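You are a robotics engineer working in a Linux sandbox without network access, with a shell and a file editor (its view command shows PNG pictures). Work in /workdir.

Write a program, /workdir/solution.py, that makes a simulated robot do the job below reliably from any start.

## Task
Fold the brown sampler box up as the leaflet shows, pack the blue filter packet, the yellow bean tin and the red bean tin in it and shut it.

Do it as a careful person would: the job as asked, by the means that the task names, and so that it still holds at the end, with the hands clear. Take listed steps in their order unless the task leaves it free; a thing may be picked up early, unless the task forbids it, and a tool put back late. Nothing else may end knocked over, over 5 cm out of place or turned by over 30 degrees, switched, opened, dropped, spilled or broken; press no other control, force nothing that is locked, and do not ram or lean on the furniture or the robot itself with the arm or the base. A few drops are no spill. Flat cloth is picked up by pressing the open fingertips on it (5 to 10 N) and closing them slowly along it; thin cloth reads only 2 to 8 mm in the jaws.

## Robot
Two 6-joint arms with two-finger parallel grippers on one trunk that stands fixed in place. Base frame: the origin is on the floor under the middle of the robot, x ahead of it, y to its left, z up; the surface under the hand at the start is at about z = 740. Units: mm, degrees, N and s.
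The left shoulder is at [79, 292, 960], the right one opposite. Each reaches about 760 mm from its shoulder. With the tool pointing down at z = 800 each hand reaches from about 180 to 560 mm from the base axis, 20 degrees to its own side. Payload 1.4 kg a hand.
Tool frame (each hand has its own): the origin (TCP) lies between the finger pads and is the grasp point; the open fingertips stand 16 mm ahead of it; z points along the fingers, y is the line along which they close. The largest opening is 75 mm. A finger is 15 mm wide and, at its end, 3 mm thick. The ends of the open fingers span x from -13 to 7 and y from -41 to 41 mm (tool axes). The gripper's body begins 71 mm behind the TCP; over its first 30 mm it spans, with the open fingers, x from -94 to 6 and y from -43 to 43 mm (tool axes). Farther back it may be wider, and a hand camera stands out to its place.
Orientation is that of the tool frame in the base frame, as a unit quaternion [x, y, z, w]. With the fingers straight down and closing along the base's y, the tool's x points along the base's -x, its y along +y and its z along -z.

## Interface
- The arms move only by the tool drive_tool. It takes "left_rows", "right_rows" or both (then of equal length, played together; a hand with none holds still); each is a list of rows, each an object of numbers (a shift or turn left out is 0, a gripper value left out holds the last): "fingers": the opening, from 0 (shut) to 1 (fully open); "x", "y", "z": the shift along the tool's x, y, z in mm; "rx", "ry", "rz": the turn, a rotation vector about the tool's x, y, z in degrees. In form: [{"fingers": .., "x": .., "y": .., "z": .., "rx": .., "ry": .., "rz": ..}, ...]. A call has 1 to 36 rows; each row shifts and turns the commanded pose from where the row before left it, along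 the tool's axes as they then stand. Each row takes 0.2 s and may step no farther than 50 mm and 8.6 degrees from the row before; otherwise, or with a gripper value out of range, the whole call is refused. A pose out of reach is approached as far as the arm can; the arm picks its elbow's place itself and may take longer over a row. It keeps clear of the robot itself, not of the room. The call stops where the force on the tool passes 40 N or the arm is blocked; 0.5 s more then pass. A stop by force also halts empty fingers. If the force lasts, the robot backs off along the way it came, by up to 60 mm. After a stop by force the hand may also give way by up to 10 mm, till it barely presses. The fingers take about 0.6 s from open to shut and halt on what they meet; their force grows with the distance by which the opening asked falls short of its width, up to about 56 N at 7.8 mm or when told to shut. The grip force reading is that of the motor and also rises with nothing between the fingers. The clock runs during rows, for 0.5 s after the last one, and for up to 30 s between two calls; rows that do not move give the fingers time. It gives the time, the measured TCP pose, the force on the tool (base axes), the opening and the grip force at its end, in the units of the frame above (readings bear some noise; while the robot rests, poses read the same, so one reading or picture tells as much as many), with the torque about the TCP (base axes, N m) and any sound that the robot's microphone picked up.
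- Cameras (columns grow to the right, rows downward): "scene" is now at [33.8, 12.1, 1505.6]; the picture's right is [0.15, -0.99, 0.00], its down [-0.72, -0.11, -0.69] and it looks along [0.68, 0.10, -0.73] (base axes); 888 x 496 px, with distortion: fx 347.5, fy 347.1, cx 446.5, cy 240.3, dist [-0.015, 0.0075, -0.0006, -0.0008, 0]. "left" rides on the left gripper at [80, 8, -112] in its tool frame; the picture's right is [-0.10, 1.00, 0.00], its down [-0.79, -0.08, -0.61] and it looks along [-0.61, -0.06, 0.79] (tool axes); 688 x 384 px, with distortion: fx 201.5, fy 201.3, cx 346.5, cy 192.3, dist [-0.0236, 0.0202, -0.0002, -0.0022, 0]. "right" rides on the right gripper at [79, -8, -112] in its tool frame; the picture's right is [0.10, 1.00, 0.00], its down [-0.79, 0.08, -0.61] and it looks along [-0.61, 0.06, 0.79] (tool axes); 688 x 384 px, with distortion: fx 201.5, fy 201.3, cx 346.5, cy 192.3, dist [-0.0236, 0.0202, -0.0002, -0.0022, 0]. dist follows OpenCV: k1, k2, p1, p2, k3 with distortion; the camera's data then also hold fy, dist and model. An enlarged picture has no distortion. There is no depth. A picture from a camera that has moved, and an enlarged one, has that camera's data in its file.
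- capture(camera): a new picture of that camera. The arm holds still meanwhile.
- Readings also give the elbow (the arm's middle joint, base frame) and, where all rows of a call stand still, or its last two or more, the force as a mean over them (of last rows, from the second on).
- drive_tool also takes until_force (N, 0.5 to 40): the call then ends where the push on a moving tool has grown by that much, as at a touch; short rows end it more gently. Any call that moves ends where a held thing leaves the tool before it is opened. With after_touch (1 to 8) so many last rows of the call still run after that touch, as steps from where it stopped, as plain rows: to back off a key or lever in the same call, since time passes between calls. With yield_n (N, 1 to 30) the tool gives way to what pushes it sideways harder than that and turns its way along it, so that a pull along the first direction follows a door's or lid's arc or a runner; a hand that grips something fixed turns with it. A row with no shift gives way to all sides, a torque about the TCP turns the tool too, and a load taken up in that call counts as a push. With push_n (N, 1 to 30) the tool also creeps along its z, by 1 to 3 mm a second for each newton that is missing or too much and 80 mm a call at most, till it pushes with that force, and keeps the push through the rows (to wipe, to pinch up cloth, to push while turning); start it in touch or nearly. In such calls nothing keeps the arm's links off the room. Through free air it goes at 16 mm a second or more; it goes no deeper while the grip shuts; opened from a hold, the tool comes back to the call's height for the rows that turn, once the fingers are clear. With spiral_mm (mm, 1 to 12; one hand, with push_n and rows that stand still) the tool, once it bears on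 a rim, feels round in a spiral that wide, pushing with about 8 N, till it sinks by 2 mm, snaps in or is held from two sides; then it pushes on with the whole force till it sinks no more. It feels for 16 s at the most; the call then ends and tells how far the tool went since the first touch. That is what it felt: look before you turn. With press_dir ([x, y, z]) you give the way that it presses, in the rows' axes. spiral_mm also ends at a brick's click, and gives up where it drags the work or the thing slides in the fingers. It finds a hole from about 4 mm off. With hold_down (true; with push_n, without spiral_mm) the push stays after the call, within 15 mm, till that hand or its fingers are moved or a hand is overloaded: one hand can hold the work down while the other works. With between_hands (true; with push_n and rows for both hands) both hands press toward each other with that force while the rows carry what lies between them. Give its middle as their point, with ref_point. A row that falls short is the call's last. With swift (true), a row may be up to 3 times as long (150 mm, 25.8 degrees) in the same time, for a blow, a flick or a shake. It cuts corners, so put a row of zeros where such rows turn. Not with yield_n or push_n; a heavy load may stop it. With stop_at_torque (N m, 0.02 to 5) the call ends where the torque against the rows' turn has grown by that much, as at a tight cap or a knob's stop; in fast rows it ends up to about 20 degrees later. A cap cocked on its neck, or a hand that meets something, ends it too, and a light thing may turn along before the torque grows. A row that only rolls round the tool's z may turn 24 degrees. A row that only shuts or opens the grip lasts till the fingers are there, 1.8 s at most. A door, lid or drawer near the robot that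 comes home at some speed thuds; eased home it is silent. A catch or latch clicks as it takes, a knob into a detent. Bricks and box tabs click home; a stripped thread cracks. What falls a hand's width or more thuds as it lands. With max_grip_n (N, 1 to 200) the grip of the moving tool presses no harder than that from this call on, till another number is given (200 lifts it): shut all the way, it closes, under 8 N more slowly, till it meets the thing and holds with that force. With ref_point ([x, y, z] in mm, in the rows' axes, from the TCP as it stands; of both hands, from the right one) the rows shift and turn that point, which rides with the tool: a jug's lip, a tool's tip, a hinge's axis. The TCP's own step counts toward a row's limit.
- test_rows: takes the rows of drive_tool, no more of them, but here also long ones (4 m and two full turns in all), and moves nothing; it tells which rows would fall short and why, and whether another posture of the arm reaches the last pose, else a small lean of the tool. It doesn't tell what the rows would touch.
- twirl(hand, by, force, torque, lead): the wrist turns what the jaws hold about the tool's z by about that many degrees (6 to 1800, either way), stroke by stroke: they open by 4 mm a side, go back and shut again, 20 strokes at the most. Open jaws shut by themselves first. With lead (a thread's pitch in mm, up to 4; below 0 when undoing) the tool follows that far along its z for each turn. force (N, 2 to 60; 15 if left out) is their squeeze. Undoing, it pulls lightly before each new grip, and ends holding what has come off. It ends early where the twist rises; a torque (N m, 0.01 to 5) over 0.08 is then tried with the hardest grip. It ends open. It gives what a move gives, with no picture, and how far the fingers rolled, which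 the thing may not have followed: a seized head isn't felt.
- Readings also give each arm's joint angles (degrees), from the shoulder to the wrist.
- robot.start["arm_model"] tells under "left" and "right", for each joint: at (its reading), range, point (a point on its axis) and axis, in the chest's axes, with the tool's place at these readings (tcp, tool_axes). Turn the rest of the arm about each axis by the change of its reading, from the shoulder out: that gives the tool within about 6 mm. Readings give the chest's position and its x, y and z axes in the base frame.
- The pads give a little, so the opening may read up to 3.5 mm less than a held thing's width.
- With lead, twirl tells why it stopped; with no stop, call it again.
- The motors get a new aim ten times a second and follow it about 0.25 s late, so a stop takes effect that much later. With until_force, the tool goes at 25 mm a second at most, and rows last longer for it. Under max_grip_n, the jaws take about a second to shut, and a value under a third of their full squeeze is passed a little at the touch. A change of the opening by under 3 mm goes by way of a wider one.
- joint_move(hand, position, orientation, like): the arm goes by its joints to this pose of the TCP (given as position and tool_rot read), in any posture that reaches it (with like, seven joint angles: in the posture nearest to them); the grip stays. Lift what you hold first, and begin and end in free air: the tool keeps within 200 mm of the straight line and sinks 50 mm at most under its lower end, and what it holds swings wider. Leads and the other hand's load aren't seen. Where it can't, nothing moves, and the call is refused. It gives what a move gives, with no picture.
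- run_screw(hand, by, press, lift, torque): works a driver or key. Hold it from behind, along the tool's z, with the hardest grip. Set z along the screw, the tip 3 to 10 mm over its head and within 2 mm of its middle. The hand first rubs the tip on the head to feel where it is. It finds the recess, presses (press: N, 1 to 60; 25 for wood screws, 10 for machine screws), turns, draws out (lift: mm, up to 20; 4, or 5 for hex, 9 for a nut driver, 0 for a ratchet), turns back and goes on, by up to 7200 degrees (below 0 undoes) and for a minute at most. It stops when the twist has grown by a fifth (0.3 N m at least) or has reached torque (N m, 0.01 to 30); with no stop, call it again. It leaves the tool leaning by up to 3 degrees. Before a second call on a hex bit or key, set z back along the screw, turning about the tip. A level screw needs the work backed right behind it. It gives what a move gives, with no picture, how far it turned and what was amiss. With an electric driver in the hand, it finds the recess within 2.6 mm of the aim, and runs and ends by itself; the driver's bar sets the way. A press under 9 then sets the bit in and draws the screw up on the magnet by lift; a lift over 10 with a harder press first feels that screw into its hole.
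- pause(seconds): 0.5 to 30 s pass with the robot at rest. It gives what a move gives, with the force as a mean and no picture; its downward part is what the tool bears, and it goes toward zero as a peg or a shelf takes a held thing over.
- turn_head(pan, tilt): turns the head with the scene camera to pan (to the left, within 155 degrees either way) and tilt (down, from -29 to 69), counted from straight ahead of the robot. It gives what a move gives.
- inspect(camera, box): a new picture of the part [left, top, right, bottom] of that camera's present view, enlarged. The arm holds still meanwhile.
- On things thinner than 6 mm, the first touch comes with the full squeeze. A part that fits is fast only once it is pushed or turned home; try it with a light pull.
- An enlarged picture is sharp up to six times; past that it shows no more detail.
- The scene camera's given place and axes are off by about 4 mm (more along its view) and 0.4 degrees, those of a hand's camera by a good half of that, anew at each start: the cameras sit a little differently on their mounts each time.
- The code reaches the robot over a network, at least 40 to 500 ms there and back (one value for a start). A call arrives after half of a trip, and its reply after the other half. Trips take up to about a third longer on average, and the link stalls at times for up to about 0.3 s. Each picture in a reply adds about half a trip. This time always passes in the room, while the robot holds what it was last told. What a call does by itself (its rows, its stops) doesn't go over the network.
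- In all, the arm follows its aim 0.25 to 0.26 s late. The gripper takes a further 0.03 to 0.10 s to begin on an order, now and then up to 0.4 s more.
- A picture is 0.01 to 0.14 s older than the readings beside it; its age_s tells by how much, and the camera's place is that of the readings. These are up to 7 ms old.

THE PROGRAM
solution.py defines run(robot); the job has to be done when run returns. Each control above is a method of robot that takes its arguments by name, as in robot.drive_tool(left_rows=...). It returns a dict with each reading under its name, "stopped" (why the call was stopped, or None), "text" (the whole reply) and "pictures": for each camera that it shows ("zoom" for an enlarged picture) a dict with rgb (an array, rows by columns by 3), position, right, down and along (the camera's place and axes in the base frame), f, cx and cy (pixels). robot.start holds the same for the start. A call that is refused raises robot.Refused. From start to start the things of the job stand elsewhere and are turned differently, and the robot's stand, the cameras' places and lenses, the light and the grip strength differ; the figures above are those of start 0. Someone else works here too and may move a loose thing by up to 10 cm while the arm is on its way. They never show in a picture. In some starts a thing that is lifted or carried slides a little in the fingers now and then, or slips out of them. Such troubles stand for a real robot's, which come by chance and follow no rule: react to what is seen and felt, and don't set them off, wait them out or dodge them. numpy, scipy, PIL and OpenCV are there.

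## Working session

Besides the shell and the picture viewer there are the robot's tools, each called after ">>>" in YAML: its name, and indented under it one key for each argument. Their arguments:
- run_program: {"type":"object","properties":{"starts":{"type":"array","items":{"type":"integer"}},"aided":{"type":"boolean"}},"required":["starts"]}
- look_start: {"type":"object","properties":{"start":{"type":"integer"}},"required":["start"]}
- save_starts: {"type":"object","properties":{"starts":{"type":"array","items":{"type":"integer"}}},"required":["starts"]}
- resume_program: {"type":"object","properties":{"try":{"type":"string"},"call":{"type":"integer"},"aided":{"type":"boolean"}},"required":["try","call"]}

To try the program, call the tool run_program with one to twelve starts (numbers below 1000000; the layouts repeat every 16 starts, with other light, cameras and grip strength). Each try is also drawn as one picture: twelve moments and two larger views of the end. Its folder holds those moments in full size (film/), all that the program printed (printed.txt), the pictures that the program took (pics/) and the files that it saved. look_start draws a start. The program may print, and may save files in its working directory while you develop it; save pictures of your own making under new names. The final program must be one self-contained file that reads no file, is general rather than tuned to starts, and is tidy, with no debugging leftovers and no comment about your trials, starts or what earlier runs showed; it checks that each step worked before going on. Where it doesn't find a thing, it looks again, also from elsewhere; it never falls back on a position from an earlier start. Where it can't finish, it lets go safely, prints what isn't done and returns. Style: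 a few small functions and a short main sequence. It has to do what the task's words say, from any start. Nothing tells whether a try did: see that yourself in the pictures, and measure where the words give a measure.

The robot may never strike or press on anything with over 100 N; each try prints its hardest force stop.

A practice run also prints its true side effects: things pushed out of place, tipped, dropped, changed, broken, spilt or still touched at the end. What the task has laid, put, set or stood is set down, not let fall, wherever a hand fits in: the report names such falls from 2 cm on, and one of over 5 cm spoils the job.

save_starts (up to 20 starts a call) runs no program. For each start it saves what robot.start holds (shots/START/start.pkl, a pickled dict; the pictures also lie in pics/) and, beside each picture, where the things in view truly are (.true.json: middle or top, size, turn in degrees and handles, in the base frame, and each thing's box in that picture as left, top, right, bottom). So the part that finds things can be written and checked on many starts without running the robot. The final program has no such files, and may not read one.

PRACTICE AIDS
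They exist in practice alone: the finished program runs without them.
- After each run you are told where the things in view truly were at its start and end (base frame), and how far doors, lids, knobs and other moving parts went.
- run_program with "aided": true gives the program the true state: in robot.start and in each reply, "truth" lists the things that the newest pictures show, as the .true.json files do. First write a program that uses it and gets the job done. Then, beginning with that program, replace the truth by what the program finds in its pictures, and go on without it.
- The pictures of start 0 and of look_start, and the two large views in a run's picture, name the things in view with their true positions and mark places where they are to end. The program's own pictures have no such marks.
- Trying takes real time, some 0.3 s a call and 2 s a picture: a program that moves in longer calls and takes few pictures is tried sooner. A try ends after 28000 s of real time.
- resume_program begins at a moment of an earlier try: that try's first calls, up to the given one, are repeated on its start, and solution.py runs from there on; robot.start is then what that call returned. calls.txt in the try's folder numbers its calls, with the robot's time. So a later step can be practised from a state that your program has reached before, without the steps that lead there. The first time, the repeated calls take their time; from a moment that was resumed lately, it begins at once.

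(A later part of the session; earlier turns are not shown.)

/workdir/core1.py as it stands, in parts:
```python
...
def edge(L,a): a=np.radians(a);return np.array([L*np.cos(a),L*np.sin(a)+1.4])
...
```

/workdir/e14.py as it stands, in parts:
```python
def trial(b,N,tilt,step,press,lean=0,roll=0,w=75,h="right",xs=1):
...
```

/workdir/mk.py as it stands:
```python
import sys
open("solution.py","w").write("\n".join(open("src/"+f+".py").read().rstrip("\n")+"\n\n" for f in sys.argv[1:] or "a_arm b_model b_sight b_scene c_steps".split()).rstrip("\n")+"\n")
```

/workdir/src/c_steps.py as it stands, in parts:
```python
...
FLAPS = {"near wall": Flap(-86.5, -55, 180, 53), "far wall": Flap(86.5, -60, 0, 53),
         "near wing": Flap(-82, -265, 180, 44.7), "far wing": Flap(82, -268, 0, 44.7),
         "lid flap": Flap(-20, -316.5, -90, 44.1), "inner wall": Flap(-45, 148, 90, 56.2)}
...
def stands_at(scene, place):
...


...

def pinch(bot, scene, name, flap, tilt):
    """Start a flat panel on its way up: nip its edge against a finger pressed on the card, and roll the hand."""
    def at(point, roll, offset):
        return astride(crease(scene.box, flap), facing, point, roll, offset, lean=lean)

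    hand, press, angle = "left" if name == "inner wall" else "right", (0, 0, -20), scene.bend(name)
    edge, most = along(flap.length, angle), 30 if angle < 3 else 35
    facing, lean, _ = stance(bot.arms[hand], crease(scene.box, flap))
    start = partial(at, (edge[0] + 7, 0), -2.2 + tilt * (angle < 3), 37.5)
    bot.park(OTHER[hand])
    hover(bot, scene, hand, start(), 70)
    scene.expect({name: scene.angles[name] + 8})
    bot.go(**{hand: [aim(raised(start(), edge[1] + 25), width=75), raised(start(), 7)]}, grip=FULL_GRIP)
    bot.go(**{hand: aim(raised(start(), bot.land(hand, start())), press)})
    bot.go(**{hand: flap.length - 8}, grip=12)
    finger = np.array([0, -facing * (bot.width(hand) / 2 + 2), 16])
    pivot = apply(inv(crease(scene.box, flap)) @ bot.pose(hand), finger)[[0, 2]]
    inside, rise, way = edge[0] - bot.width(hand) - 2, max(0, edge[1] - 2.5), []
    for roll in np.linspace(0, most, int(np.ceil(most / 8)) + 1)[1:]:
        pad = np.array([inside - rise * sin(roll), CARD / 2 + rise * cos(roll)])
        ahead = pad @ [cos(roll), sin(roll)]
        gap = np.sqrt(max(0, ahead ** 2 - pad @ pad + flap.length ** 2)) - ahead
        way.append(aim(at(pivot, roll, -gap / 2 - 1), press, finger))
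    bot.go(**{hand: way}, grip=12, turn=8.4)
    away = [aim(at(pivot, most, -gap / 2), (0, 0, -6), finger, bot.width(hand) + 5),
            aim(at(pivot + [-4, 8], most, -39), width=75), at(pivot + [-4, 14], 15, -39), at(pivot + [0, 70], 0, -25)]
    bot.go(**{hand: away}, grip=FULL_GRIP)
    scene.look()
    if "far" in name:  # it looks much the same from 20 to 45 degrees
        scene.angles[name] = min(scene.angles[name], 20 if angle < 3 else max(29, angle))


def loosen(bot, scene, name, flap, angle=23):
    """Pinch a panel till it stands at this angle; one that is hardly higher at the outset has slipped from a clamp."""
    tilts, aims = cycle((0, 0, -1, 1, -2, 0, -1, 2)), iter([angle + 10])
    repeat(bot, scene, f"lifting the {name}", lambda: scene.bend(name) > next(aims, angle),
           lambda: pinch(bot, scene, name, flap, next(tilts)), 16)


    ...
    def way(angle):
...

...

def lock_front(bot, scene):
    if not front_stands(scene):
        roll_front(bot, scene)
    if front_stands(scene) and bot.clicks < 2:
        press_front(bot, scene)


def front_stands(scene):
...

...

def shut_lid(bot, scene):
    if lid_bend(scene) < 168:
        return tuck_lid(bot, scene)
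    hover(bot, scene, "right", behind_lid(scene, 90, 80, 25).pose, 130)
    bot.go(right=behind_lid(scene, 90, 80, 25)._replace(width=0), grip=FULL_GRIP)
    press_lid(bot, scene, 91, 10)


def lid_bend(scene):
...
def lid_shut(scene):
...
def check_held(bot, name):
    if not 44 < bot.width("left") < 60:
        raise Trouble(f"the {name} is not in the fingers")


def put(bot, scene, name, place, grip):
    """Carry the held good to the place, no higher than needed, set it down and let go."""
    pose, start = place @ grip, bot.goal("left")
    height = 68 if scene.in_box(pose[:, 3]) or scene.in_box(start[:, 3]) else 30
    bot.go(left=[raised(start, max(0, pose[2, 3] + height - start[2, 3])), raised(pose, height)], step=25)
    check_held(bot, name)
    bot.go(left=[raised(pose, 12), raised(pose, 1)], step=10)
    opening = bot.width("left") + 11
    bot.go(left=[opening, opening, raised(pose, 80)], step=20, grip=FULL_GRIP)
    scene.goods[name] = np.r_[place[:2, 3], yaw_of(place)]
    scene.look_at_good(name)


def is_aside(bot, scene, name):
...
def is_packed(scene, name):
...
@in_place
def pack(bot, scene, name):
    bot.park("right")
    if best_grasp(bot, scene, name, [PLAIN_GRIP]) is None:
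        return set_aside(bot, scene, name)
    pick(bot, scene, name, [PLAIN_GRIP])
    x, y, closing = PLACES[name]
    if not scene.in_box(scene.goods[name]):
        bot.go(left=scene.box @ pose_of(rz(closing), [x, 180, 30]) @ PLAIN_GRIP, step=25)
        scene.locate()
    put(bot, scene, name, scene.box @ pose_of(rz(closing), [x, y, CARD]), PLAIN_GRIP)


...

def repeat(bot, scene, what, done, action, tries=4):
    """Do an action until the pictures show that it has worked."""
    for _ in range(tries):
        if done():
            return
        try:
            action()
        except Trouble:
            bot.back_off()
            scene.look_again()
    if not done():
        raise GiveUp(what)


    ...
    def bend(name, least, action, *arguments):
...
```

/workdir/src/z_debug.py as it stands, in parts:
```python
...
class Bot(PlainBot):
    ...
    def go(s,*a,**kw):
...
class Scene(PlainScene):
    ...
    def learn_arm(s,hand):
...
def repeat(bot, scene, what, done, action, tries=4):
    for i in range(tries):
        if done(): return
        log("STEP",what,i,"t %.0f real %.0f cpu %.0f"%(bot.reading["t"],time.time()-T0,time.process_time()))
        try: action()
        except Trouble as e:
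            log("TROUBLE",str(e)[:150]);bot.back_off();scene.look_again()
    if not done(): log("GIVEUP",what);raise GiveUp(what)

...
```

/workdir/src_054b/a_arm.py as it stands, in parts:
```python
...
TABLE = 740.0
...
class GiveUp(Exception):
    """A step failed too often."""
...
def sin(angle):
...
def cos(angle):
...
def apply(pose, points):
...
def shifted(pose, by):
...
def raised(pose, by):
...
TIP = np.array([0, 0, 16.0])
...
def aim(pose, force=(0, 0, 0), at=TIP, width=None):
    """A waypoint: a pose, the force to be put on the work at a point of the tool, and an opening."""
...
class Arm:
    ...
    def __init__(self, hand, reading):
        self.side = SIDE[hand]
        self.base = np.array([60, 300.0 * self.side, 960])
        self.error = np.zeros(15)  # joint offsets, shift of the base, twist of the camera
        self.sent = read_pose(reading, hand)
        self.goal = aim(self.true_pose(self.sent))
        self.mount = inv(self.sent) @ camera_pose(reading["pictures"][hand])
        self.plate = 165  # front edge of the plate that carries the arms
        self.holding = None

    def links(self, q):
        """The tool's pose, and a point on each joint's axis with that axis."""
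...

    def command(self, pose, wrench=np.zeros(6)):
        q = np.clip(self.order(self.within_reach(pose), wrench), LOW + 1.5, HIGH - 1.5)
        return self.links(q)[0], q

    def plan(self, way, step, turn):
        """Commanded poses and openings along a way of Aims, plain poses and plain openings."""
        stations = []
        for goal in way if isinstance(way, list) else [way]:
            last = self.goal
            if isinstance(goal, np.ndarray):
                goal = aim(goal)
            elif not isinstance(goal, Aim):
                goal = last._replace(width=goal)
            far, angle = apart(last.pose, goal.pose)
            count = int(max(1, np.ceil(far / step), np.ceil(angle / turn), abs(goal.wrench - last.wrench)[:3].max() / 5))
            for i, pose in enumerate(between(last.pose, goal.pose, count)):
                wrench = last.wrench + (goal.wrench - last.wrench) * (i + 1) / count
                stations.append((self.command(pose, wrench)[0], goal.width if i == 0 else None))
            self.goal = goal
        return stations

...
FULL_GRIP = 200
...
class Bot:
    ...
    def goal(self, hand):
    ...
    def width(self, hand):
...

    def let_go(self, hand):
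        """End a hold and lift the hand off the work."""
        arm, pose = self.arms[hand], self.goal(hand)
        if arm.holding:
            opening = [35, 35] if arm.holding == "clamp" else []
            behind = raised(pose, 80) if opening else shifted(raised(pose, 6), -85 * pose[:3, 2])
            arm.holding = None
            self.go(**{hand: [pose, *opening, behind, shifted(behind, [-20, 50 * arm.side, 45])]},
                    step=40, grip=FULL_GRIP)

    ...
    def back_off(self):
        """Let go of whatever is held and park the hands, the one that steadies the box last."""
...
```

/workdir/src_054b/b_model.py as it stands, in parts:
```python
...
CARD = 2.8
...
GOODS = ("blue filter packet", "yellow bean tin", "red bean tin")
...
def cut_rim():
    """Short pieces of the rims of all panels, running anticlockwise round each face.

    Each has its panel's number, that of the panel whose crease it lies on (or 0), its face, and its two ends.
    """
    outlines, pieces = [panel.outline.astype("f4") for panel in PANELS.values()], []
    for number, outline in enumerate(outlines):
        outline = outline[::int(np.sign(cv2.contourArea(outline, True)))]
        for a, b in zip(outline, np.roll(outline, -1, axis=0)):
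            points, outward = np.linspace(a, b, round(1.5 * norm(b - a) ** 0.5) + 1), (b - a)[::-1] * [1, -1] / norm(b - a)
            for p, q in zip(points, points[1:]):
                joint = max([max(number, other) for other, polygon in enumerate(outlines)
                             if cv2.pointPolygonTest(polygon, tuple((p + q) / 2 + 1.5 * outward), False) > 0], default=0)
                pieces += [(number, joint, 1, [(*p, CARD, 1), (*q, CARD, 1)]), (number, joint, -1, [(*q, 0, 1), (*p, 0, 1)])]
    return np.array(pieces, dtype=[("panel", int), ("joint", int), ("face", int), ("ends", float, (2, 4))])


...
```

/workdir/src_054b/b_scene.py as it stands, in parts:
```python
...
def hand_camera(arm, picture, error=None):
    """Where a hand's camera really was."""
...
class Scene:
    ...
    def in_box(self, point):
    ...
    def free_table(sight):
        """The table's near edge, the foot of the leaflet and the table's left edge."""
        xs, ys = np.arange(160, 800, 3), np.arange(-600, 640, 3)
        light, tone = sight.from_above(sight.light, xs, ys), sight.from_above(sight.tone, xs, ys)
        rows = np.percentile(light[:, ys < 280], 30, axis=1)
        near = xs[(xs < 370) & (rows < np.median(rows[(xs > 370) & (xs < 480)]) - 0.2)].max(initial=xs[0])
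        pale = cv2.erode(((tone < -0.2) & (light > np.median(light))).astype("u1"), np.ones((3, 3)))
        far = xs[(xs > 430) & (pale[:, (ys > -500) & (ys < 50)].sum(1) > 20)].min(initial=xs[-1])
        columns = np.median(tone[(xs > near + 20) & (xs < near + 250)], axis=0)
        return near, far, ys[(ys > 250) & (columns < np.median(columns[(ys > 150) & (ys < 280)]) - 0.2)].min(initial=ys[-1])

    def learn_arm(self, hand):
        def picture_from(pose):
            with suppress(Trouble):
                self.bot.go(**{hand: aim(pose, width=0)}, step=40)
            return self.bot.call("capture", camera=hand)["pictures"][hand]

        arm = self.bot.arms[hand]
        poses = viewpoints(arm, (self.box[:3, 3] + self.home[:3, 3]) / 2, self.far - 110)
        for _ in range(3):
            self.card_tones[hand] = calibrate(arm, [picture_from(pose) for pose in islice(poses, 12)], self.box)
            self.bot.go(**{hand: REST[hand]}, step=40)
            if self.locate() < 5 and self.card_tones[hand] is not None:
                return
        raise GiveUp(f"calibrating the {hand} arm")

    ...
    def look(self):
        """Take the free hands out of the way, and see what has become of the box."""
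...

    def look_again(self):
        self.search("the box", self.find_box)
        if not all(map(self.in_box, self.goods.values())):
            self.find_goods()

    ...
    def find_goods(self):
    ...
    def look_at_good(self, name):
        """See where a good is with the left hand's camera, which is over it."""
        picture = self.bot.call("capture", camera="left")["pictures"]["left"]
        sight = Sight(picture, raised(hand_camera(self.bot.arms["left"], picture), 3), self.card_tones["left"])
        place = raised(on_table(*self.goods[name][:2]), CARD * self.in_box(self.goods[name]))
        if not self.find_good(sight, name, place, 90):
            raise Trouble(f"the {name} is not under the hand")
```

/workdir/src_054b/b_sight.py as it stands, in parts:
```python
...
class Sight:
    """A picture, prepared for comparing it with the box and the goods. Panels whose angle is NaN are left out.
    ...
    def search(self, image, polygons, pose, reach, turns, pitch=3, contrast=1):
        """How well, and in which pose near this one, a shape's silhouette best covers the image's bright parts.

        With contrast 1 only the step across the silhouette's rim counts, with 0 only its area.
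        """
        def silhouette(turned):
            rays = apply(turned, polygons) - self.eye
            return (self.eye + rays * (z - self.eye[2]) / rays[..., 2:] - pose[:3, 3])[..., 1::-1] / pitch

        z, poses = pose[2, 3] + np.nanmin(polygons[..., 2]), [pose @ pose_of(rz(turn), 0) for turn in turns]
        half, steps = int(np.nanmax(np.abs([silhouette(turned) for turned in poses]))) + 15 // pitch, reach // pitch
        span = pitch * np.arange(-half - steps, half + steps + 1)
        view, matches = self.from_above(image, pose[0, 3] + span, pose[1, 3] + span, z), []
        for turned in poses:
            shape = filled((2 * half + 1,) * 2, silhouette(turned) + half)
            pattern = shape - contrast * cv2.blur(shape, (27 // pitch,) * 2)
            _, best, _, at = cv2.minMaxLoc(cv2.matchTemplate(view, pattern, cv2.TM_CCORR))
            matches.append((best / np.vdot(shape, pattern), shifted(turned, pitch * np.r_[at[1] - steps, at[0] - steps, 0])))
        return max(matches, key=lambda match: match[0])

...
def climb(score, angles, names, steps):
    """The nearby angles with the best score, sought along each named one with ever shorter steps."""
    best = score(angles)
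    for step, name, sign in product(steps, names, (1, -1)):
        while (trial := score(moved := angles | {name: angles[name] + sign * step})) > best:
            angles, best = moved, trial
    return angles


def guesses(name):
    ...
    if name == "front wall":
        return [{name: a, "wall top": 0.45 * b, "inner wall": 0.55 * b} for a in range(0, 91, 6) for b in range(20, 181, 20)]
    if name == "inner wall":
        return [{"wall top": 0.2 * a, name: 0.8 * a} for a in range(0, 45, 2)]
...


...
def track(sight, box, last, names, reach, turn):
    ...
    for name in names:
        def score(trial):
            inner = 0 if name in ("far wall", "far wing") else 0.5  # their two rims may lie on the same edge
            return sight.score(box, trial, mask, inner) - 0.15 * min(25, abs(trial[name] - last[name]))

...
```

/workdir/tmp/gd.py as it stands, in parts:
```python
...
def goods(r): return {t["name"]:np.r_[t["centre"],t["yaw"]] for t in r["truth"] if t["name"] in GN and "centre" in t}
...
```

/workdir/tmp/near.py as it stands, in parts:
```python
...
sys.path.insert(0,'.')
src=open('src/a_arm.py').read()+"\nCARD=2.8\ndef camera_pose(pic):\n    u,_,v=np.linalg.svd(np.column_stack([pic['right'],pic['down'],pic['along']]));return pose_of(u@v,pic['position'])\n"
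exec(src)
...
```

```bash
cd /workdir; cp -r src src_058; python3 mk.py a_arm b_model b_sight b_scene c_steps z_debug; python3 mock.py 9 >/dev/null 2>&1; grep " tip " tmp/mock/log.txt | sed 's/\.[a-z_<>]*:[0-9]*//' > tmp/before.txt
python3 - <<'E'
def edit(p,*pairs):
    s=open(p).read()
    for a,b in pairs:
        assert s.count(a)==1,(a,s.count(a));s=s.replace(a,b)
    open(p,'w').write(s)
edit('src/a_arm.py',
('''            count = int(max(1, np.ceil(far / step), np.ceil(angle / turn), abs(goal.wrench - last.wrench)[:3].max() / 5))
''','''            push = abs(goal.wrench - last.wrench)[:3].max()
            count = int(max(1, np.ceil(far / step), np.ceil(angle / turn), push / 5))
'''),
('''        self.holding = None

''','''        self.holding = None  # "good", "clamp", "press", or the spot of the card that it presses on

'''),
('''    def command(self, pose, wrench=np.zeros(6)):
''','''    def command(self, pose, wrench=np.zeros(6)):
        """The pose to send for a true pose, and its joint angles."""
'''),
('''    def let_go(self, hand):
        """End a hold and lift the hand off the work."""
        arm, pose = self.arms[hand], self.goal(hand)
        if arm.holding:
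''','''    def release(self, hand):
        """Open the fingers round a good that has been set down, and lift them off."""
        opening, self.arms[hand].holding = self.width(hand) + 11, None
        self.go(**{hand: [opening, opening, raised(self.goal(hand), 79)]}, step=20, grip=FULL_GRIP)

    def let_go(self, hand):
        """End a hold and lift the hand off the work; a good is first lowered onto what is under it."""
        arm, pose = self.arms[hand], self.goal(hand)
        if arm.holding == "good":
            with suppress(Trouble):
                self.go(**{hand: raised(pose, TABLE + 9 - apply(pose, TIP)[2])}, step=6)
            self.release(hand)
        elif arm.holding:
'''))
edit('src/b_model.py',
('''            points, outward = np.linspace(a, b, round(1.5 * norm(b - a) ** 0.5) + 1), (b - a)[::-1] * [1, -1] / norm(b - a)
            for p, q in zip(points, points[1:]):
                joint = max([max(number, other) for other, polygon in enumerate(outlines)
                             if cv2.pointPolygonTest(polygon, tuple((p + q) / 2 + 1.5 * outward), False) > 0], default=0)
                pieces += [(number, joint, 1, [(*p, CARD, 1), (*q, CARD, 1)]), (number, joint, -1, [(*q, 0, 1), (*p, 0, 1)])]
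''','''            points = np.linspace(a, b, round(1.5 * norm(b - a) ** 0.5) + 1)
            outward = (b - a)[::-1] * [1, -1] / norm(b - a)
            for p, q in zip(points, points[1:]):
                beside = tuple((p + q) / 2 + 1.5 * outward)
                joint = max([max(number, other) for other, polygon in enumerate(outlines)
                             if cv2.pointPolygonTest(polygon, beside, False) > 0], default=0)
                pieces += [(number, joint, 1, [(*p, CARD, 1), (*q, CARD, 1)]),
                           (number, joint, -1, [(*q, 0, 1), (*p, 0, 1)])]
'''))
edit('src/b_sight.py',
('''            matches.append((best / np.vdot(shape, pattern), shifted(turned, pitch * np.r_[at[1] - steps, at[0] - steps, 0])))
''','''            shift = pitch * np.r_[at[1] - steps, at[0] - steps, 0]
            matches.append((best / np.vdot(shape, pattern), shifted(turned, shift)))
'''),
('''(trial := score(moved := angles | {name: angles[name] + sign * step})) > best:
            angles, best = moved, trial''','''(worth := score(moved := angles | {name: angles[name] + sign * step})) > best:
            angles, best = moved, worth'''),
('''"inner wall": 0.55 * b} for a in range(0, 91, 6) for b''','''"inner wall": 0.55 * b}
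                for a in range(0, 91, 6) for b'''),
('def score(trial):','def score(state):'),
('sight.score(box, trial, mask, inner) - 0.15 * min(25, abs(trial[name] - last[name]))','sight.score(box, state, mask, inner) - 0.15 * min(25, abs(state[name] - last[name]))'))
edit('src/b_scene.py',
('''        return near, far, ys[(ys > 250) & (columns < np.median(columns[(ys > 150) & (ys < 280)]) - 0.2)].min(initial=ys[-1])
''','''        left = ys[(ys > 250) & (columns < np.median(columns[(ys > 150) & (ys < 280)]) - 0.2)].min(initial=ys[-1])
        return near, far, left
'''),
('''    def learn_arm(self, hand):
''','''    def learn_arm(self, hand):
        """Find out how far an arm is from where its motors read, by looking at the blank from many sides."""
'''),
('''    def look_again(self):
''','''    def look_again(self):
        """Search afresh for the box and for the goods that are not yet in it."""
'''),
('''        sight = Sight(picture, raised(hand_camera(self.bot.arms["left"], picture), 3), self.card_tones["left"])
''','''        camera = raised(hand_camera(self.bot.arms["left"], picture), 3)  # the arm sags less on its own side
        sight = Sight(picture, camera, self.card_tones["left"])
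''') if False else ('''        sight = Sight(picture, raised(hand_camera(self.bot.arms["left"], picture), 3), self.card_tones["left"])
''','''        sight = Sight(picture, raised(hand_camera(self.bot.arms["left"], picture), 3), self.card_tones["left"])
'''))
p='src/c_steps.py';s=open(p).read()
s=s[:s.index('def repeat(')]+'''def repeat(bot, scene, what, done, action, *arguments, tries=4):
    """Do an action until the pictures show that it has worked."""
    for _ in range(tries):
        if done():
            return
        try:
            action(bot, scene, *arguments)
        except Trouble:
            bot.back_off()
            scene.look_again()
    if not done():
        raise GiveUp(what)


def fold(bot, scene, name, least, action, *arguments):
    """Work on a panel till it stands at the least angle; each further go asks a little less."""
    aims = iter(least - 1.5 * np.arange(7))
    repeat(bot, scene, f"folding the {name}", lambda: scene.bend(name) > next(aims), action, name, *arguments, tries=6)


def make_room(bot, scene):
    for name in sorted(GOODS, key=lambda name: norm(scene.goods[name][:2] - bot.arms["left"].base[:2])):
        repeat(bot, scene, f"setting the {name} aside", lambda: is_aside(bot, scene, name), set_aside, name, tries=6)
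    repeat(bot, scene, "placing the blank", lambda: stands_at(scene, scene.home), bring_home)


def fold_tray(bot, scene):
    fold(bot, scene, "near wall", 87, fold_wall, (60, 55, 3), 157, 17)
    fold(bot, scene, "far wall", 87, fold_wall, (-40, 55, 3), 154, 16)
    loosen(bot, scene, "inner wall", FLAPS["inner wall"], 19)
    fold(bot, scene, "far front ear", 82, turn_ear)
    fold(bot, scene, "near front ear", 82, turn_ear)
    repeat(bot, scene, "locking the front wall", lambda: front_stands(scene), lock_front)
    fold(bot, scene, "near back ear", 85, turn_ear)
    fold(bot, scene, "far back ear", 85, turn_ear)


def fold_lid(bot, scene):
    repeat(bot, scene, "moving the tray", lambda: stands_at(scene, scene.second_home), move_over)
    fold(bot, scene, "near wing", 87, fold_flap, 1, (64, -160, 3), 172, 1.5)
    fold(bot, scene, "far wing", 87, fold_flap, -1, (-50, -162, 3), 170, 1.5)
    fold(bot, scene, "lid flap", 73, fold_flap, -1, (0, -165, 3), 161, 0)
    repeat(bot, scene, "lifting the lid", lambda: lid_bend(scene) > 10, lift_lid)
    repeat(bot, scene, "raising the back wall", lambda: lid_bend(scene) > 32, raise_back, tries=3)


def pack_and_shut(bot, scene):
    for name in GOODS:
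        repeat(bot, scene, f"packing the {name}", lambda: is_packed(scene, name), pack, name, tries=6)
    scene.look()
    scene.find_goods()
    for name in GOODS:
        repeat(bot, scene, f"packing the {name}", lambda: scene.in_box(scene.goods[name]), pack, name)
    repeat(bot, scene, "shutting the lid", lambda: lid_shut(scene), shut_lid)


def run(robot):
    bot = Bot(robot)
    try:
        scene = Scene(bot)
        make_room(bot, scene)
        fold_tray(bot, scene)
        fold_lid(bot, scene)
        pack_and_shut(bot, scene)
    except (GiveUp, Trouble) as failure:
        print(f"Not done: {failure}, and all that comes after it")
    bot.back_off()
'''
open(p,'w').write(s)
edit(p,
('''def pinch(bot, scene, name, flap, tilt):
''','''def rolling(flap, edge, width, most):
    """Rolls of a hand that has nipped a panel's edge at this width, each with the opening that keeps the edge."""
    inside, rise, rolls = edge[0] - width - 2, max(0, edge[1] - 2.5), []
    for roll in np.linspace(0, most, int(np.ceil(most / 8)) + 1)[1:]:
        pad = np.array([inside - rise * sin(roll), CARD / 2 + rise * cos(roll)])
        ahead = pad @ [cos(roll), sin(roll)]
        rolls.append((roll, np.sqrt(max(0, ahead ** 2 - pad @ pad + flap.length ** 2)) - ahead))
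    return rolls


def pinch(bot, scene, name, flap, tilts):
'''),
('-2.2 + tilt * (angle < 3)','-2.2 + next(tilts) * (angle < 3)'),
('''    inside, rise, way = edge[0] - bot.width(hand) - 2, max(0, edge[1] - 2.5), []
    for roll in np.linspace(0, most, int(np.ceil(most / 8)) + 1)[1:]:
        pad = np.array([inside - rise * sin(roll), CARD / 2 + rise * cos(roll)])
        ahead = pad @ [cos(roll), sin(roll)]
        gap = np.sqrt(max(0, ahead ** 2 - pad @ pad + flap.length ** 2)) - ahead
        way.append(aim(at(pivot, roll, -gap / 2 - 1), press, finger))
    bot.go(**{hand: way}, grip=12, turn=8.4)
    away = [aim(at(pivot, most, -gap / 2), (0, 0, -6), finger, bot.width(hand) + 5),
''','''    rolls = rolling(flap, edge, bot.width(hand), most)
    bot.go(**{hand: [aim(at(pivot, roll, -gap / 2 - 1), press, finger) for roll, gap in rolls]}, grip=12, turn=8.4)
    away = [aim(at(pivot, most, -rolls[-1][1] / 2), (0, 0, -6), finger, bot.width(hand) + 5),
'''),
('''           lambda: pinch(bot, scene, name, flap, next(tilts)), 16)''','''           pinch, name, flap, tilts, tries=16)'''),
('''    if not 44 < bot.width("left") < 60:
        raise''','''    bot.arms["left"].holding = "good" if 44 < bot.width("left") < 60 else None
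    if not bot.arms["left"].holding:
        raise'''),
('''    opening = bot.width("left") + 11
    bot.go(left=[opening, opening, raised(pose, 80)], step=20, grip=FULL_GRIP)
''','''    bot.release("left")
'''),
('''def lock_front(bot, scene):
''','''def lock_front(bot, scene):
    """Roll the front wall over till its tabs sit in the floor."""
'''),
('''def shut_lid(bot, scene):
''','''def shut_lid(bot, scene):
    """Tuck the lid in, or press it down if it is tucked in already."""
'''),
('''def pack(bot, scene, name):
''','''def pack(bot, scene, name):
    """Carry a good over the front wall to its place in the box."""
'''))
edit('src/z_debug.py',('def repeat(bot, scene, what, done, action, tries=4):','def repeat(bot, scene, what, done, action, *arguments, tries=4):'),('try: action()','try: action(bot,scene,*arguments)'))
E
grep -n "job\|repeat\|pinch" mock.py | cut -c1-160; python3 mk.py a_arm b_model b_sight b_scene c_steps z_debug; python3 mock.py 9 2>&1 | tail -4; grep " tip " tmp/mock/log.txt | sed 's/\.[a-z_<>]*:[0-9]*//' > tmp/after.txt; wc -l tmp/before.txt tmp/after.txt; diff tmp/before.txt tmp/after.txt | head
```

```text
50:    if "pinch" in f: a[n]+=5
START 9
  t 961 calls 511
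   ('', 'clamp') wrists 388 joint 3 (J4) tipped 0 minx 187
  374 tmp/before.txt
  374 tmp/after.txt
  748 total
```

```bash
cd /workdir && python3 mk.py && awk 'length>120' solution.py | head; python3 -c "import solution; print('ok')"; wc -l solution.py; grep -n -i "debug\|trial\|start [0-9]\|open(" solution.py | head -20
```

```text
ok
1735 solution.py
```

```bash
cd /workdir && sed -n 1,420p solution.py
```

```text
"""Fold the sampler box as its leaflet shows, pack the three goods in it and shut it.

Lengths are in mm, angles in degrees, forces in N; poses are 4 x 4 matrices. The box's own frame
has its origin under the middle of the floor panel, x away from the robot and y toward the front wall.
"""
import re
from collections import namedtuple
from contextlib import suppress
from functools import lru_cache, partial
from itertools import cycle, islice, product

import cv2
import numpy as np
from numpy.linalg import inv, norm
from scipy.optimize import least_squares
from scipy.spatial.transform import Rotation

TABLE = 740.0
SIDE = {"left": 1, "right": -1}
OTHER = {"left": "right", "right": "left"}


class Trouble(Exception):
    """A move or a look did not go as planned; the step may be tried again."""


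class GiveUp(Exception):
    """A step failed too often."""


# ---------------------------------------------------------------- poses

def sin(angle):
    return np.sin(np.radians(angle))


def cos(angle):
    return np.cos(np.radians(angle))


def rx(a):
    return np.array([[1, 0, 0], [0, cos(a), -sin(a)], [0, sin(a), cos(a)]])


def ry(a):
    return np.array([[cos(a), 0, sin(a)], [0, 1, 0], [-sin(a), 0, cos(a)]])


def rz(a):
    return np.array([[cos(a), -sin(a), 0], [sin(a), cos(a), 0], [0, 0, 1]])


def pose_of(rotation, position):
    pose = np.eye(4)
    pose[:3, :3], pose[:3, 3] = rotation, position
    return pose


def on_table(x, y, yaw=0.0):
    return pose_of(rz(yaw), [x, y, TABLE])


def yaw_of(pose):
    return np.degrees(np.arctan2(pose[1, 0], pose[0, 0]))


def twist(v):
    """The pose given by a shift and a rotation vector."""
    return pose_of(Rotation.from_rotvec(v[3:], degrees=True).as_matrix(), v[:3])


def untwist(pose):
    return np.r_[pose[:3, 3], Rotation.from_matrix(pose[:3, :3]).as_rotvec(degrees=True)]


def apply(pose, points):
    return np.asarray(points) @ pose[:3, :3].T + pose[:3, 3]


def shifted(pose, by):
    return pose_of(pose[:3, :3], pose[:3, 3] + by)


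def raised(pose, by):
    return shifted(pose, [0, 0, by])


def apart(a, b):
    """Distance and angle between two poses."""
    v = untwist(inv(a) @ b)
    return norm(v[:3]), norm(v[3:])


def between(a, b, count):
    """Evenly spaced poses from just after a up to b."""
    v = untwist(inv(a) @ b)
    return [a @ twist(v * (i + 1) / count) for i in range(count)]


# ---------------------------------------------------------------- one arm

TIP = np.array([0, 0, 16.0])
WRIST = np.array([-44, 0, -166.3])
CAMERA = np.array([85, 0, -122.0])
CORNERS = np.array([[x, y, -86.0] for x in (-94, 6) for y in (-43, 43)])  # of the gripper's body
FLANGE = ry(90)
LOW = np.array([-148, -88, 2, -88, 2, -118.0])
HIGH = np.array([173, 118, 175, 88, 178, 118.0])
STIFFNESS = np.array([350, 350, 400, 15, 15, 12.0])  # of the joints, N m per radian
SAG = 0.065  # bend that the motors do not read, degrees per N m

Aim = namedtuple("Aim", "pose wrench width")


def aim(pose, force=(0, 0, 0), at=TIP, width=None):
    """A waypoint: a pose, the force to be put on the work at a point of the tool, and an opening."""
    return Aim(pose, np.r_[force, np.cross(pose[:3, :3] @ at, force) / 1000], width)


def tool(point, z, x, lean=0, at=TIP):
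    """The tool pose with its point `at` on `point`; a negative lean tips it toward its camera."""
    z = np.array(z) / norm(z)
    x = x - z * (z @ x)
    x = x / norm(x)
    rotation = np.column_stack([x, np.cross(z, x), z]) @ ry(lean)
    return pose_of(rotation, point - rotation @ at)


def read_pose(reading, hand):
    return pose_of(Rotation.from_quat(reading[hand + "_tool_rot"]).as_matrix(), reading[hand + "_position"])


class Arm:
    """Kinematics of one soft arm, and what it was last told."""

    def __init__(self, hand, reading):
        self.side = SIDE[hand]
        self.base = np.array([60, 300.0 * self.side, 960])
        self.error = np.zeros(15)  # joint offsets, shift of the base, twist of the camera
        self.sent = read_pose(reading, hand)
        self.goal = aim(self.true_pose(self.sent))
        self.mount = inv(self.sent) @ camera_pose(reading["pictures"][hand])
        self.plate = 165  # front edge of the plate that carries the arms
        self.holding = None  # "good", "clamp", "press", or the spot of the card that it presses on

    def links(self, q):
        """The tool's pose, and a point on each joint's axis with that axis."""
        turn = rz(-self.side * q[0])
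        upper = turn @ ry(q[1])
        fore = upper @ ry(q[2] - 90)
        pitch = fore @ ry(q[3])
        swing = pitch @ rz(self.side * (q[4] - 90))
        roll = swing @ rx(-self.side * q[5])
        points = np.cumsum([self.base, turn @ [20, 0, 0], upper @ [0, 0, 264], fore @ [245, 0, 60],
                            pitch @ [74, 0, 0], np.zeros(3)], axis=0)
        axes = np.array([[0, 0, -self.side], *[turn[:, 1]] * 3, self.side * pitch[:, 2], -self.side * swing[:, 0]])
        return pose_of(roll @ FLANGE, points[5] - roll @ FLANGE @ WRIST), points, axes

    def joints(self, pose):
        """Joint angles for a pose, or None if it is too far."""
        x, y, z = apply(pose, WRIST) - self.base
        heading = np.degrees(np.arctan2(y, x))
        local = rz(-heading) @ pose[:3, :3] @ FLANGE.T
        swing = np.degrees(np.arcsin(np.clip(local[1, 0], -1, 1)))
        pitch = np.degrees(np.arctan2(-local[2, 0], local[0, 0]))
        rest = (ry(pitch) @ rz(swing)).T @ local
        out, z = np.hypot(x, y) - 20 - 74 * cos(pitch), z + 74 * sin(pitch)
        fore = np.hypot(245, 60)
        bend = (out ** 2 + z ** 2 - 264 ** 2 - fore ** 2) / (2 * 264 * fore)
        if abs(bend) > 1:
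            return None
        shoulder = np.degrees(np.arctan2(out, z) - np.arctan2(fore * np.sqrt(1 - bend ** 2), 264 + fore * bend))
        elbow = np.degrees(np.arccos(bend) + np.arctan2(60, 245))
        return np.array([-self.side * heading, shoulder, elbow, (pitch - shoulder - elbow + 270) % 360 - 180,
                         self.side * swing + 90, -self.side * np.degrees(np.arctan2(rest[2, 1], rest[1, 1]))])

    def torques(self, q, wrench=np.zeros(6)):
        """Joint torques from the arm's own weight, and those that a wrench at the tool takes."""
        pose, points, axes = self.links(q)
        centres = np.array([points[1:3].mean(0), points[2:4].mean(0), points[4], points[4] + 30 * pose[:3, 2],
                            apply(pose, [-34, 0, -86])])
        weights = np.outer([1.5, 1.0, 0.45, 0.4, 0.65], [0, 0, -9.81])
        moments = np.cross(centres - points[:, None], weights) / 1000
        own = np.triu(np.einsum("jkc,jc->jk", moments, axes), -1).sum(1)
        return own, (axes * (np.cross(pose[:3, 3] - points, wrench[:3]) / 1000 + wrench[3:])).sum(1)

    def true_pose(self, read, wrench=np.zeros(6), error=None):
        """Where the tool really is when the motors read this pose and it bears this wrench."""
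        error = self.error if error is None else error
        q = self.joints(read)
        if q is None:
            return read
        return shifted(self.links(q + error[:6] + SAG * sum(self.torques(q, wrench)))[0], error[6:9])

    def order(self, pose, wrench=np.zeros(6)):
        """The joint angles to ask for so that the tool really gets to the pose and exerts the wrench."""
        q = self.joints(shifted(pose, -self.error[6:9]))
        if q is None:
            return None
        own, work = self.torques(q, wrench)
        return q - self.error[:6] - SAG * (own - work) + np.degrees(work / STIFFNESS)

    def room(self, pose):
        """How far a pose keeps from the joints' limits and from the robot's plate, in degrees or the like."""
        q = self.order(pose)
        if q is None:
            return -99
        ahead = apply(pose, [WRIST, CAMERA, *CORNERS])[:, 0] - self.plate - [35, 20, 15, 15, 15, 15]
        return min((q - LOW).min(), (HIGH - q).min(), q[2] - 25, ahead.min() / 3)

    def within_reach(self, pose):
        """The pose, tipped outward about the fingertips as far as the arm needs."""
        tip = apply(pose, TIP)
        axis = np.cross([0, 0, -1], tip - self.base)
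        for angle in range(70):
            rotation = twist(np.r_[0, 0, 0, axis / norm(axis) * angle])[:3, :3] @ pose[:3, :3]
            tipped = pose_of(rotation, tip - rotation @ TIP)
            q = self.joints(shifted(tipped, -self.error[6:9]))
            if q is not None and q[2] - self.error[2] > 28 and q[3] - self.error[3] < 86:
                return tipped
        raise Trouble("a pose is out of reach")

    def command(self, pose, wrench=np.zeros(6)):
        """The pose to send for a true pose, and its joint angles."""
        q = np.clip(self.order(self.within_reach(pose), wrench), LOW + 1.5, HIGH - 1.5)
        return self.links(q)[0], q

    def plan(self, way, step, turn):
        """Commanded poses and openings along a way of Aims, plain poses and plain openings."""
        stations = []
        for goal in way if isinstance(way, list) else [way]:
            last = self.goal
            if isinstance(goal, np.ndarray):
                goal = aim(goal)
            elif not isinstance(goal, Aim):
                goal = last._replace(width=goal)
            far, angle = apart(last.pose, goal.pose)
            push = abs(goal.wrench - last.wrench)[:3].max()
            count = int(max(1, np.ceil(far / step), np.ceil(angle / turn), push / 5))
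            for i, pose in enumerate(between(last.pose, goal.pose, count)):
                wrench = last.wrench + (goal.wrench - last.wrench) * (i + 1) / count
                stations.append((self.command(pose, wrench)[0], goal.width if i == 0 else None))
            self.goal = goal
        return stations

    def rows(self, pose, width, count):
        """The rows that lead from the pose last sent to this one."""
        rows = []
        for station in between(self.sent, pose, count):
            rows.append(dict(zip(("x", "y", "z", "rx", "ry", "rz"), untwist(inv(self.sent) @ station).tolist())))
            self.sent = station
        if width is not None:
            rows[0]["fingers"] = float(np.clip(width / 75, 0, 1))
        return rows


# ---------------------------------------------------------------- both arms

FULL_GRIP = 200
REST = {hand: tool([250, 480 * side, TABLE + 250], [0, 0, -1], [-1, 0, 0]) for hand, side in SIDE.items()}


class Bot:
    """The robot's moves, in true poses."""

    def __init__(self, robot):
        self.robot = robot
        self.reading = robot.start
        self.arms = {hand: Arm(hand, robot.start) for hand in SIDE}
        self.clicks = 0

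    def call(self, control, **arguments):
        try:
            reply = getattr(self.robot, control)(**arguments)
        except self.robot.Refused as refusal:
            raise Trouble(f"{control} was refused: {refusal}") from None
        if "left_position" in reply:
            self.reading = reply
        self.clicks += "".join(re.findall(r"heard:.*", reply["text"])).count("click")
        return reply

    def pose(self, hand):
        wrench = np.r_[self.reading[hand + "_ft_force"], self.reading[hand + "_torque"]]
        return self.arms[hand].true_pose(read_pose(self.reading, hand), wrench * (norm(wrench[:3]) > 5))

    def goal(self, hand):
        return self.arms[hand].goal.pose

    def width(self, hand):
        return self.reading[hand + "_grip_width"]

    def miss(self, hand):
        """How far the fingertips are from where they should be."""
        return norm(apply(self.pose(hand), TIP) - apply(self.goal(hand), TIP))

    def go(self, step=30, turn=8, grip=None, **ways):
        """Play a way for one hand or both. Raises Trouble if a hand is stopped or cannot get there."""
        plans = {hand: self.arms[hand].plan(way, step, turn) for hand, way in ways.items()}
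        options = {} if grip is None else {"max_grip_n": float(grip)}
        total, done, hitches = max(map(len, plans.values())), 0, 0
        while done < total:
            rows, ends = self.batch(plans, done, total)
            reply = self.call("drive_tool", **rows, **options)
            why, done = reply["stopped"] or "", ends[-1]
            if not why and "out of reach" not in reply["text"]:
                continue
            for hand in SIDE if why else list(plans):
                plans.setdefault(hand, [(self.arms[hand].sent, None)])
                self.arms[hand].sent = read_pose(reply, hand)
                self.arms[hand].plate += 4 * ("robot's body" in reply["text"])
            row = re.search(r"row (\d+)", why)
            done = min(ends[min(int(row[1]), len(ends)) - 1] if row else done, total - 1)
            hitches += 1 if why else 3
            if hitches > 5 or ("left the tool" not in why and any(hand + " hand" in why for hand in ways)):
                for hand in ways:
                    self.arms[hand].goal = aim(self.pose(hand))
                raise Trouble(why or "a hand fell short")

    def batch(self, plans, done, total):
        """One call's worth of rows, and for each row the number of stations that it completes."""
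        rows, ends = {hand + "_rows": [] for hand in plans}, []
        while done < total and len(ends) < 30:
            stations = {hand: plan[min(done, len(plan) - 1)] for hand, plan in plans.items()}
            count = 1 + int(max(max(np.divide(apart(self.arms[hand].sent, pose), (49, 8.5)))
                                for hand, (pose, _) in stations.items()))
            for hand, (pose, width) in stations.items():
                rows[hand + "_rows"] += self.arms[hand].rows(pose, width, count)
            done += 1
            ends += [done] * count
        return rows, ends

    def lift(self, hand, height):
        """Bring the fingertips up to at least this height over the table."""
        short = TABLE + height - apply(self.goal(hand), TIP)[2]
        if short > 5:
            self.go(**{hand: raised(self.goal(hand), short)})

    def travel(self, hand, pose, height):
        """Go to above the pose, keeping the fingertips this high over the table."""
        arm = self.arms[hand]
        self.lift(hand, height)
        pose = arm.within_reach(raised(pose, max(0, TABLE + height - apply(pose, TIP)[2])))
        sent, q = arm.command(pose)
        try:
            reply = self.call("joint_move", hand=hand, position=sent[:3, 3].tolist(), like=np.insert(q, 2, 0).tolist(),
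                              orientation=Rotation.from_matrix(sent[:3, :3]).as_quat().tolist())
        except Trouble:
            return self.go(**{hand: pose})
        arm.sent, arm.goal = sent, aim(pose)
        if reply["stopped"]:
            arm.sent, arm.goal = read_pose(reply, hand), aim(self.pose(hand))
            raise Trouble(reply["stopped"])

    def land(self, hand, pose):
        """Feel downward for the surface under the pose; gives how much higher than thought it is."""
        for depth in range(3, 14, 2):
            self.go(**{hand: raised(pose, -depth)}, step=4)
            if self.reading[hand + "_ft_force"][2] > 5:
                break
        return self.pose(hand)[2, 3] - pose[2, 3]

    def release(self, hand):
        """Open the fingers round a good that has been set down, and lift them off."""
        opening, self.arms[hand].holding = self.width(hand) + 11, None
        self.go(**{hand: [opening, opening, raised(self.goal(hand), 79)]}, step=20, grip=FULL_GRIP)

    def let_go(self, hand):
        """End a hold and lift the hand off the work; a good is first lowered onto what is under it."""
        arm, pose = self.arms[hand], self.goal(hand)
        if arm.holding == "good":
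            with suppress(Trouble):
                self.go(**{hand: raised(pose, TABLE + 9 - apply(pose, TIP)[2])}, step=6)
            self.release(hand)
        elif arm.holding:
            opening = [35, 35] if arm.holding == "clamp" else []
            behind = raised(pose, 80) if opening else shifted(raised(pose, 6), -85 * pose[:3, 2])
            arm.holding = None
            self.go(**{hand: [pose, *opening, behind, shifted(behind, [-20, 50 * arm.side, 45])]},
                    step=40, grip=FULL_GRIP)

    def park(self, hand):
        self.let_go(hand)
        if apart(self.goal(hand), REST[hand])[0] > 20:
            self.travel(hand, REST[hand], 110)

    def withdraw(self, hand):
        """Free a hand from wherever it was stopped, while the other one keeps the box still."""
        pose, width, other = self.goal(hand), self.width(hand), self.arms[OTHER[hand]]
        if self.arms[hand].holding or apply(pose, TIP)[2] > TABLE + 230:
            return
        if other.holding:
            self.go(**{OTHER[hand]: other.goal})
        opening = 0 if width < 1.2 else 75 if width < 44 else width + 11
        self.go(**{hand: [pose, opening, opening, shifted(pose, -30 * pose[:3, 2] + [0, 0, 40])]}, grip=FULL_GRIP)

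    def back_off(self):
        """Let go of whatever is held and park the hands, the one that steadies the box last."""
        for hand in sorted(("right", "left"), key=lambda hand: bool(self.arms[hand].holding)):
            for _ in range(3):
                try:
                    self.withdraw(hand)
                    self.park(hand)
                    break
                except Trouble:
                    self.arms[hand].holding = None


# ---------------------------------------------------------------- the shapes of the things

CARD = 2.8
LABEL = np.array([[(20 * cos(angle), 20 * sin(angle), 20) for angle in range(0, 360, 15)]])  # on a tin
PACKET = np.array([[(26, 36, z), (-26, 36, z), (-26, -36, z), (26, -36, z)] for z in range(0, 19, 3)])  # in slices
Panel = namedtuple("Panel", "parent crease outline")


def cut_panels():
    """Each panel's parent, a frame on the crease between them, and its outline, all on the flat blank."""
    def panel(parent, x, y, heading, outline):
        return Panel(parent, pose_of(rz(heading), [x, y, CARD / 2]), np.array(outline, float))
```

```bash
cd /workdir && cp solution.py solution_clean_059.py && md5sum solution.py && ls
```

```text
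8fbf12139c4918803c4726cf07b8cb8c  solution.py
__pycache__
build.py
core0.py
core1.py
e1.py
e10.py
e11.py
e12.py
e13.py
e14.py
e2.py
e3.py
e4.py
e5.py
e6.py
e7.py
e8.py
e9.py
lg
lib0.py
lidlog
mk.py
mock.py
pics
runs
shots
solution.py
solution_clean_059.py
src
src_054b
src_058
start0
summ.py
tmp
vis0.py
```

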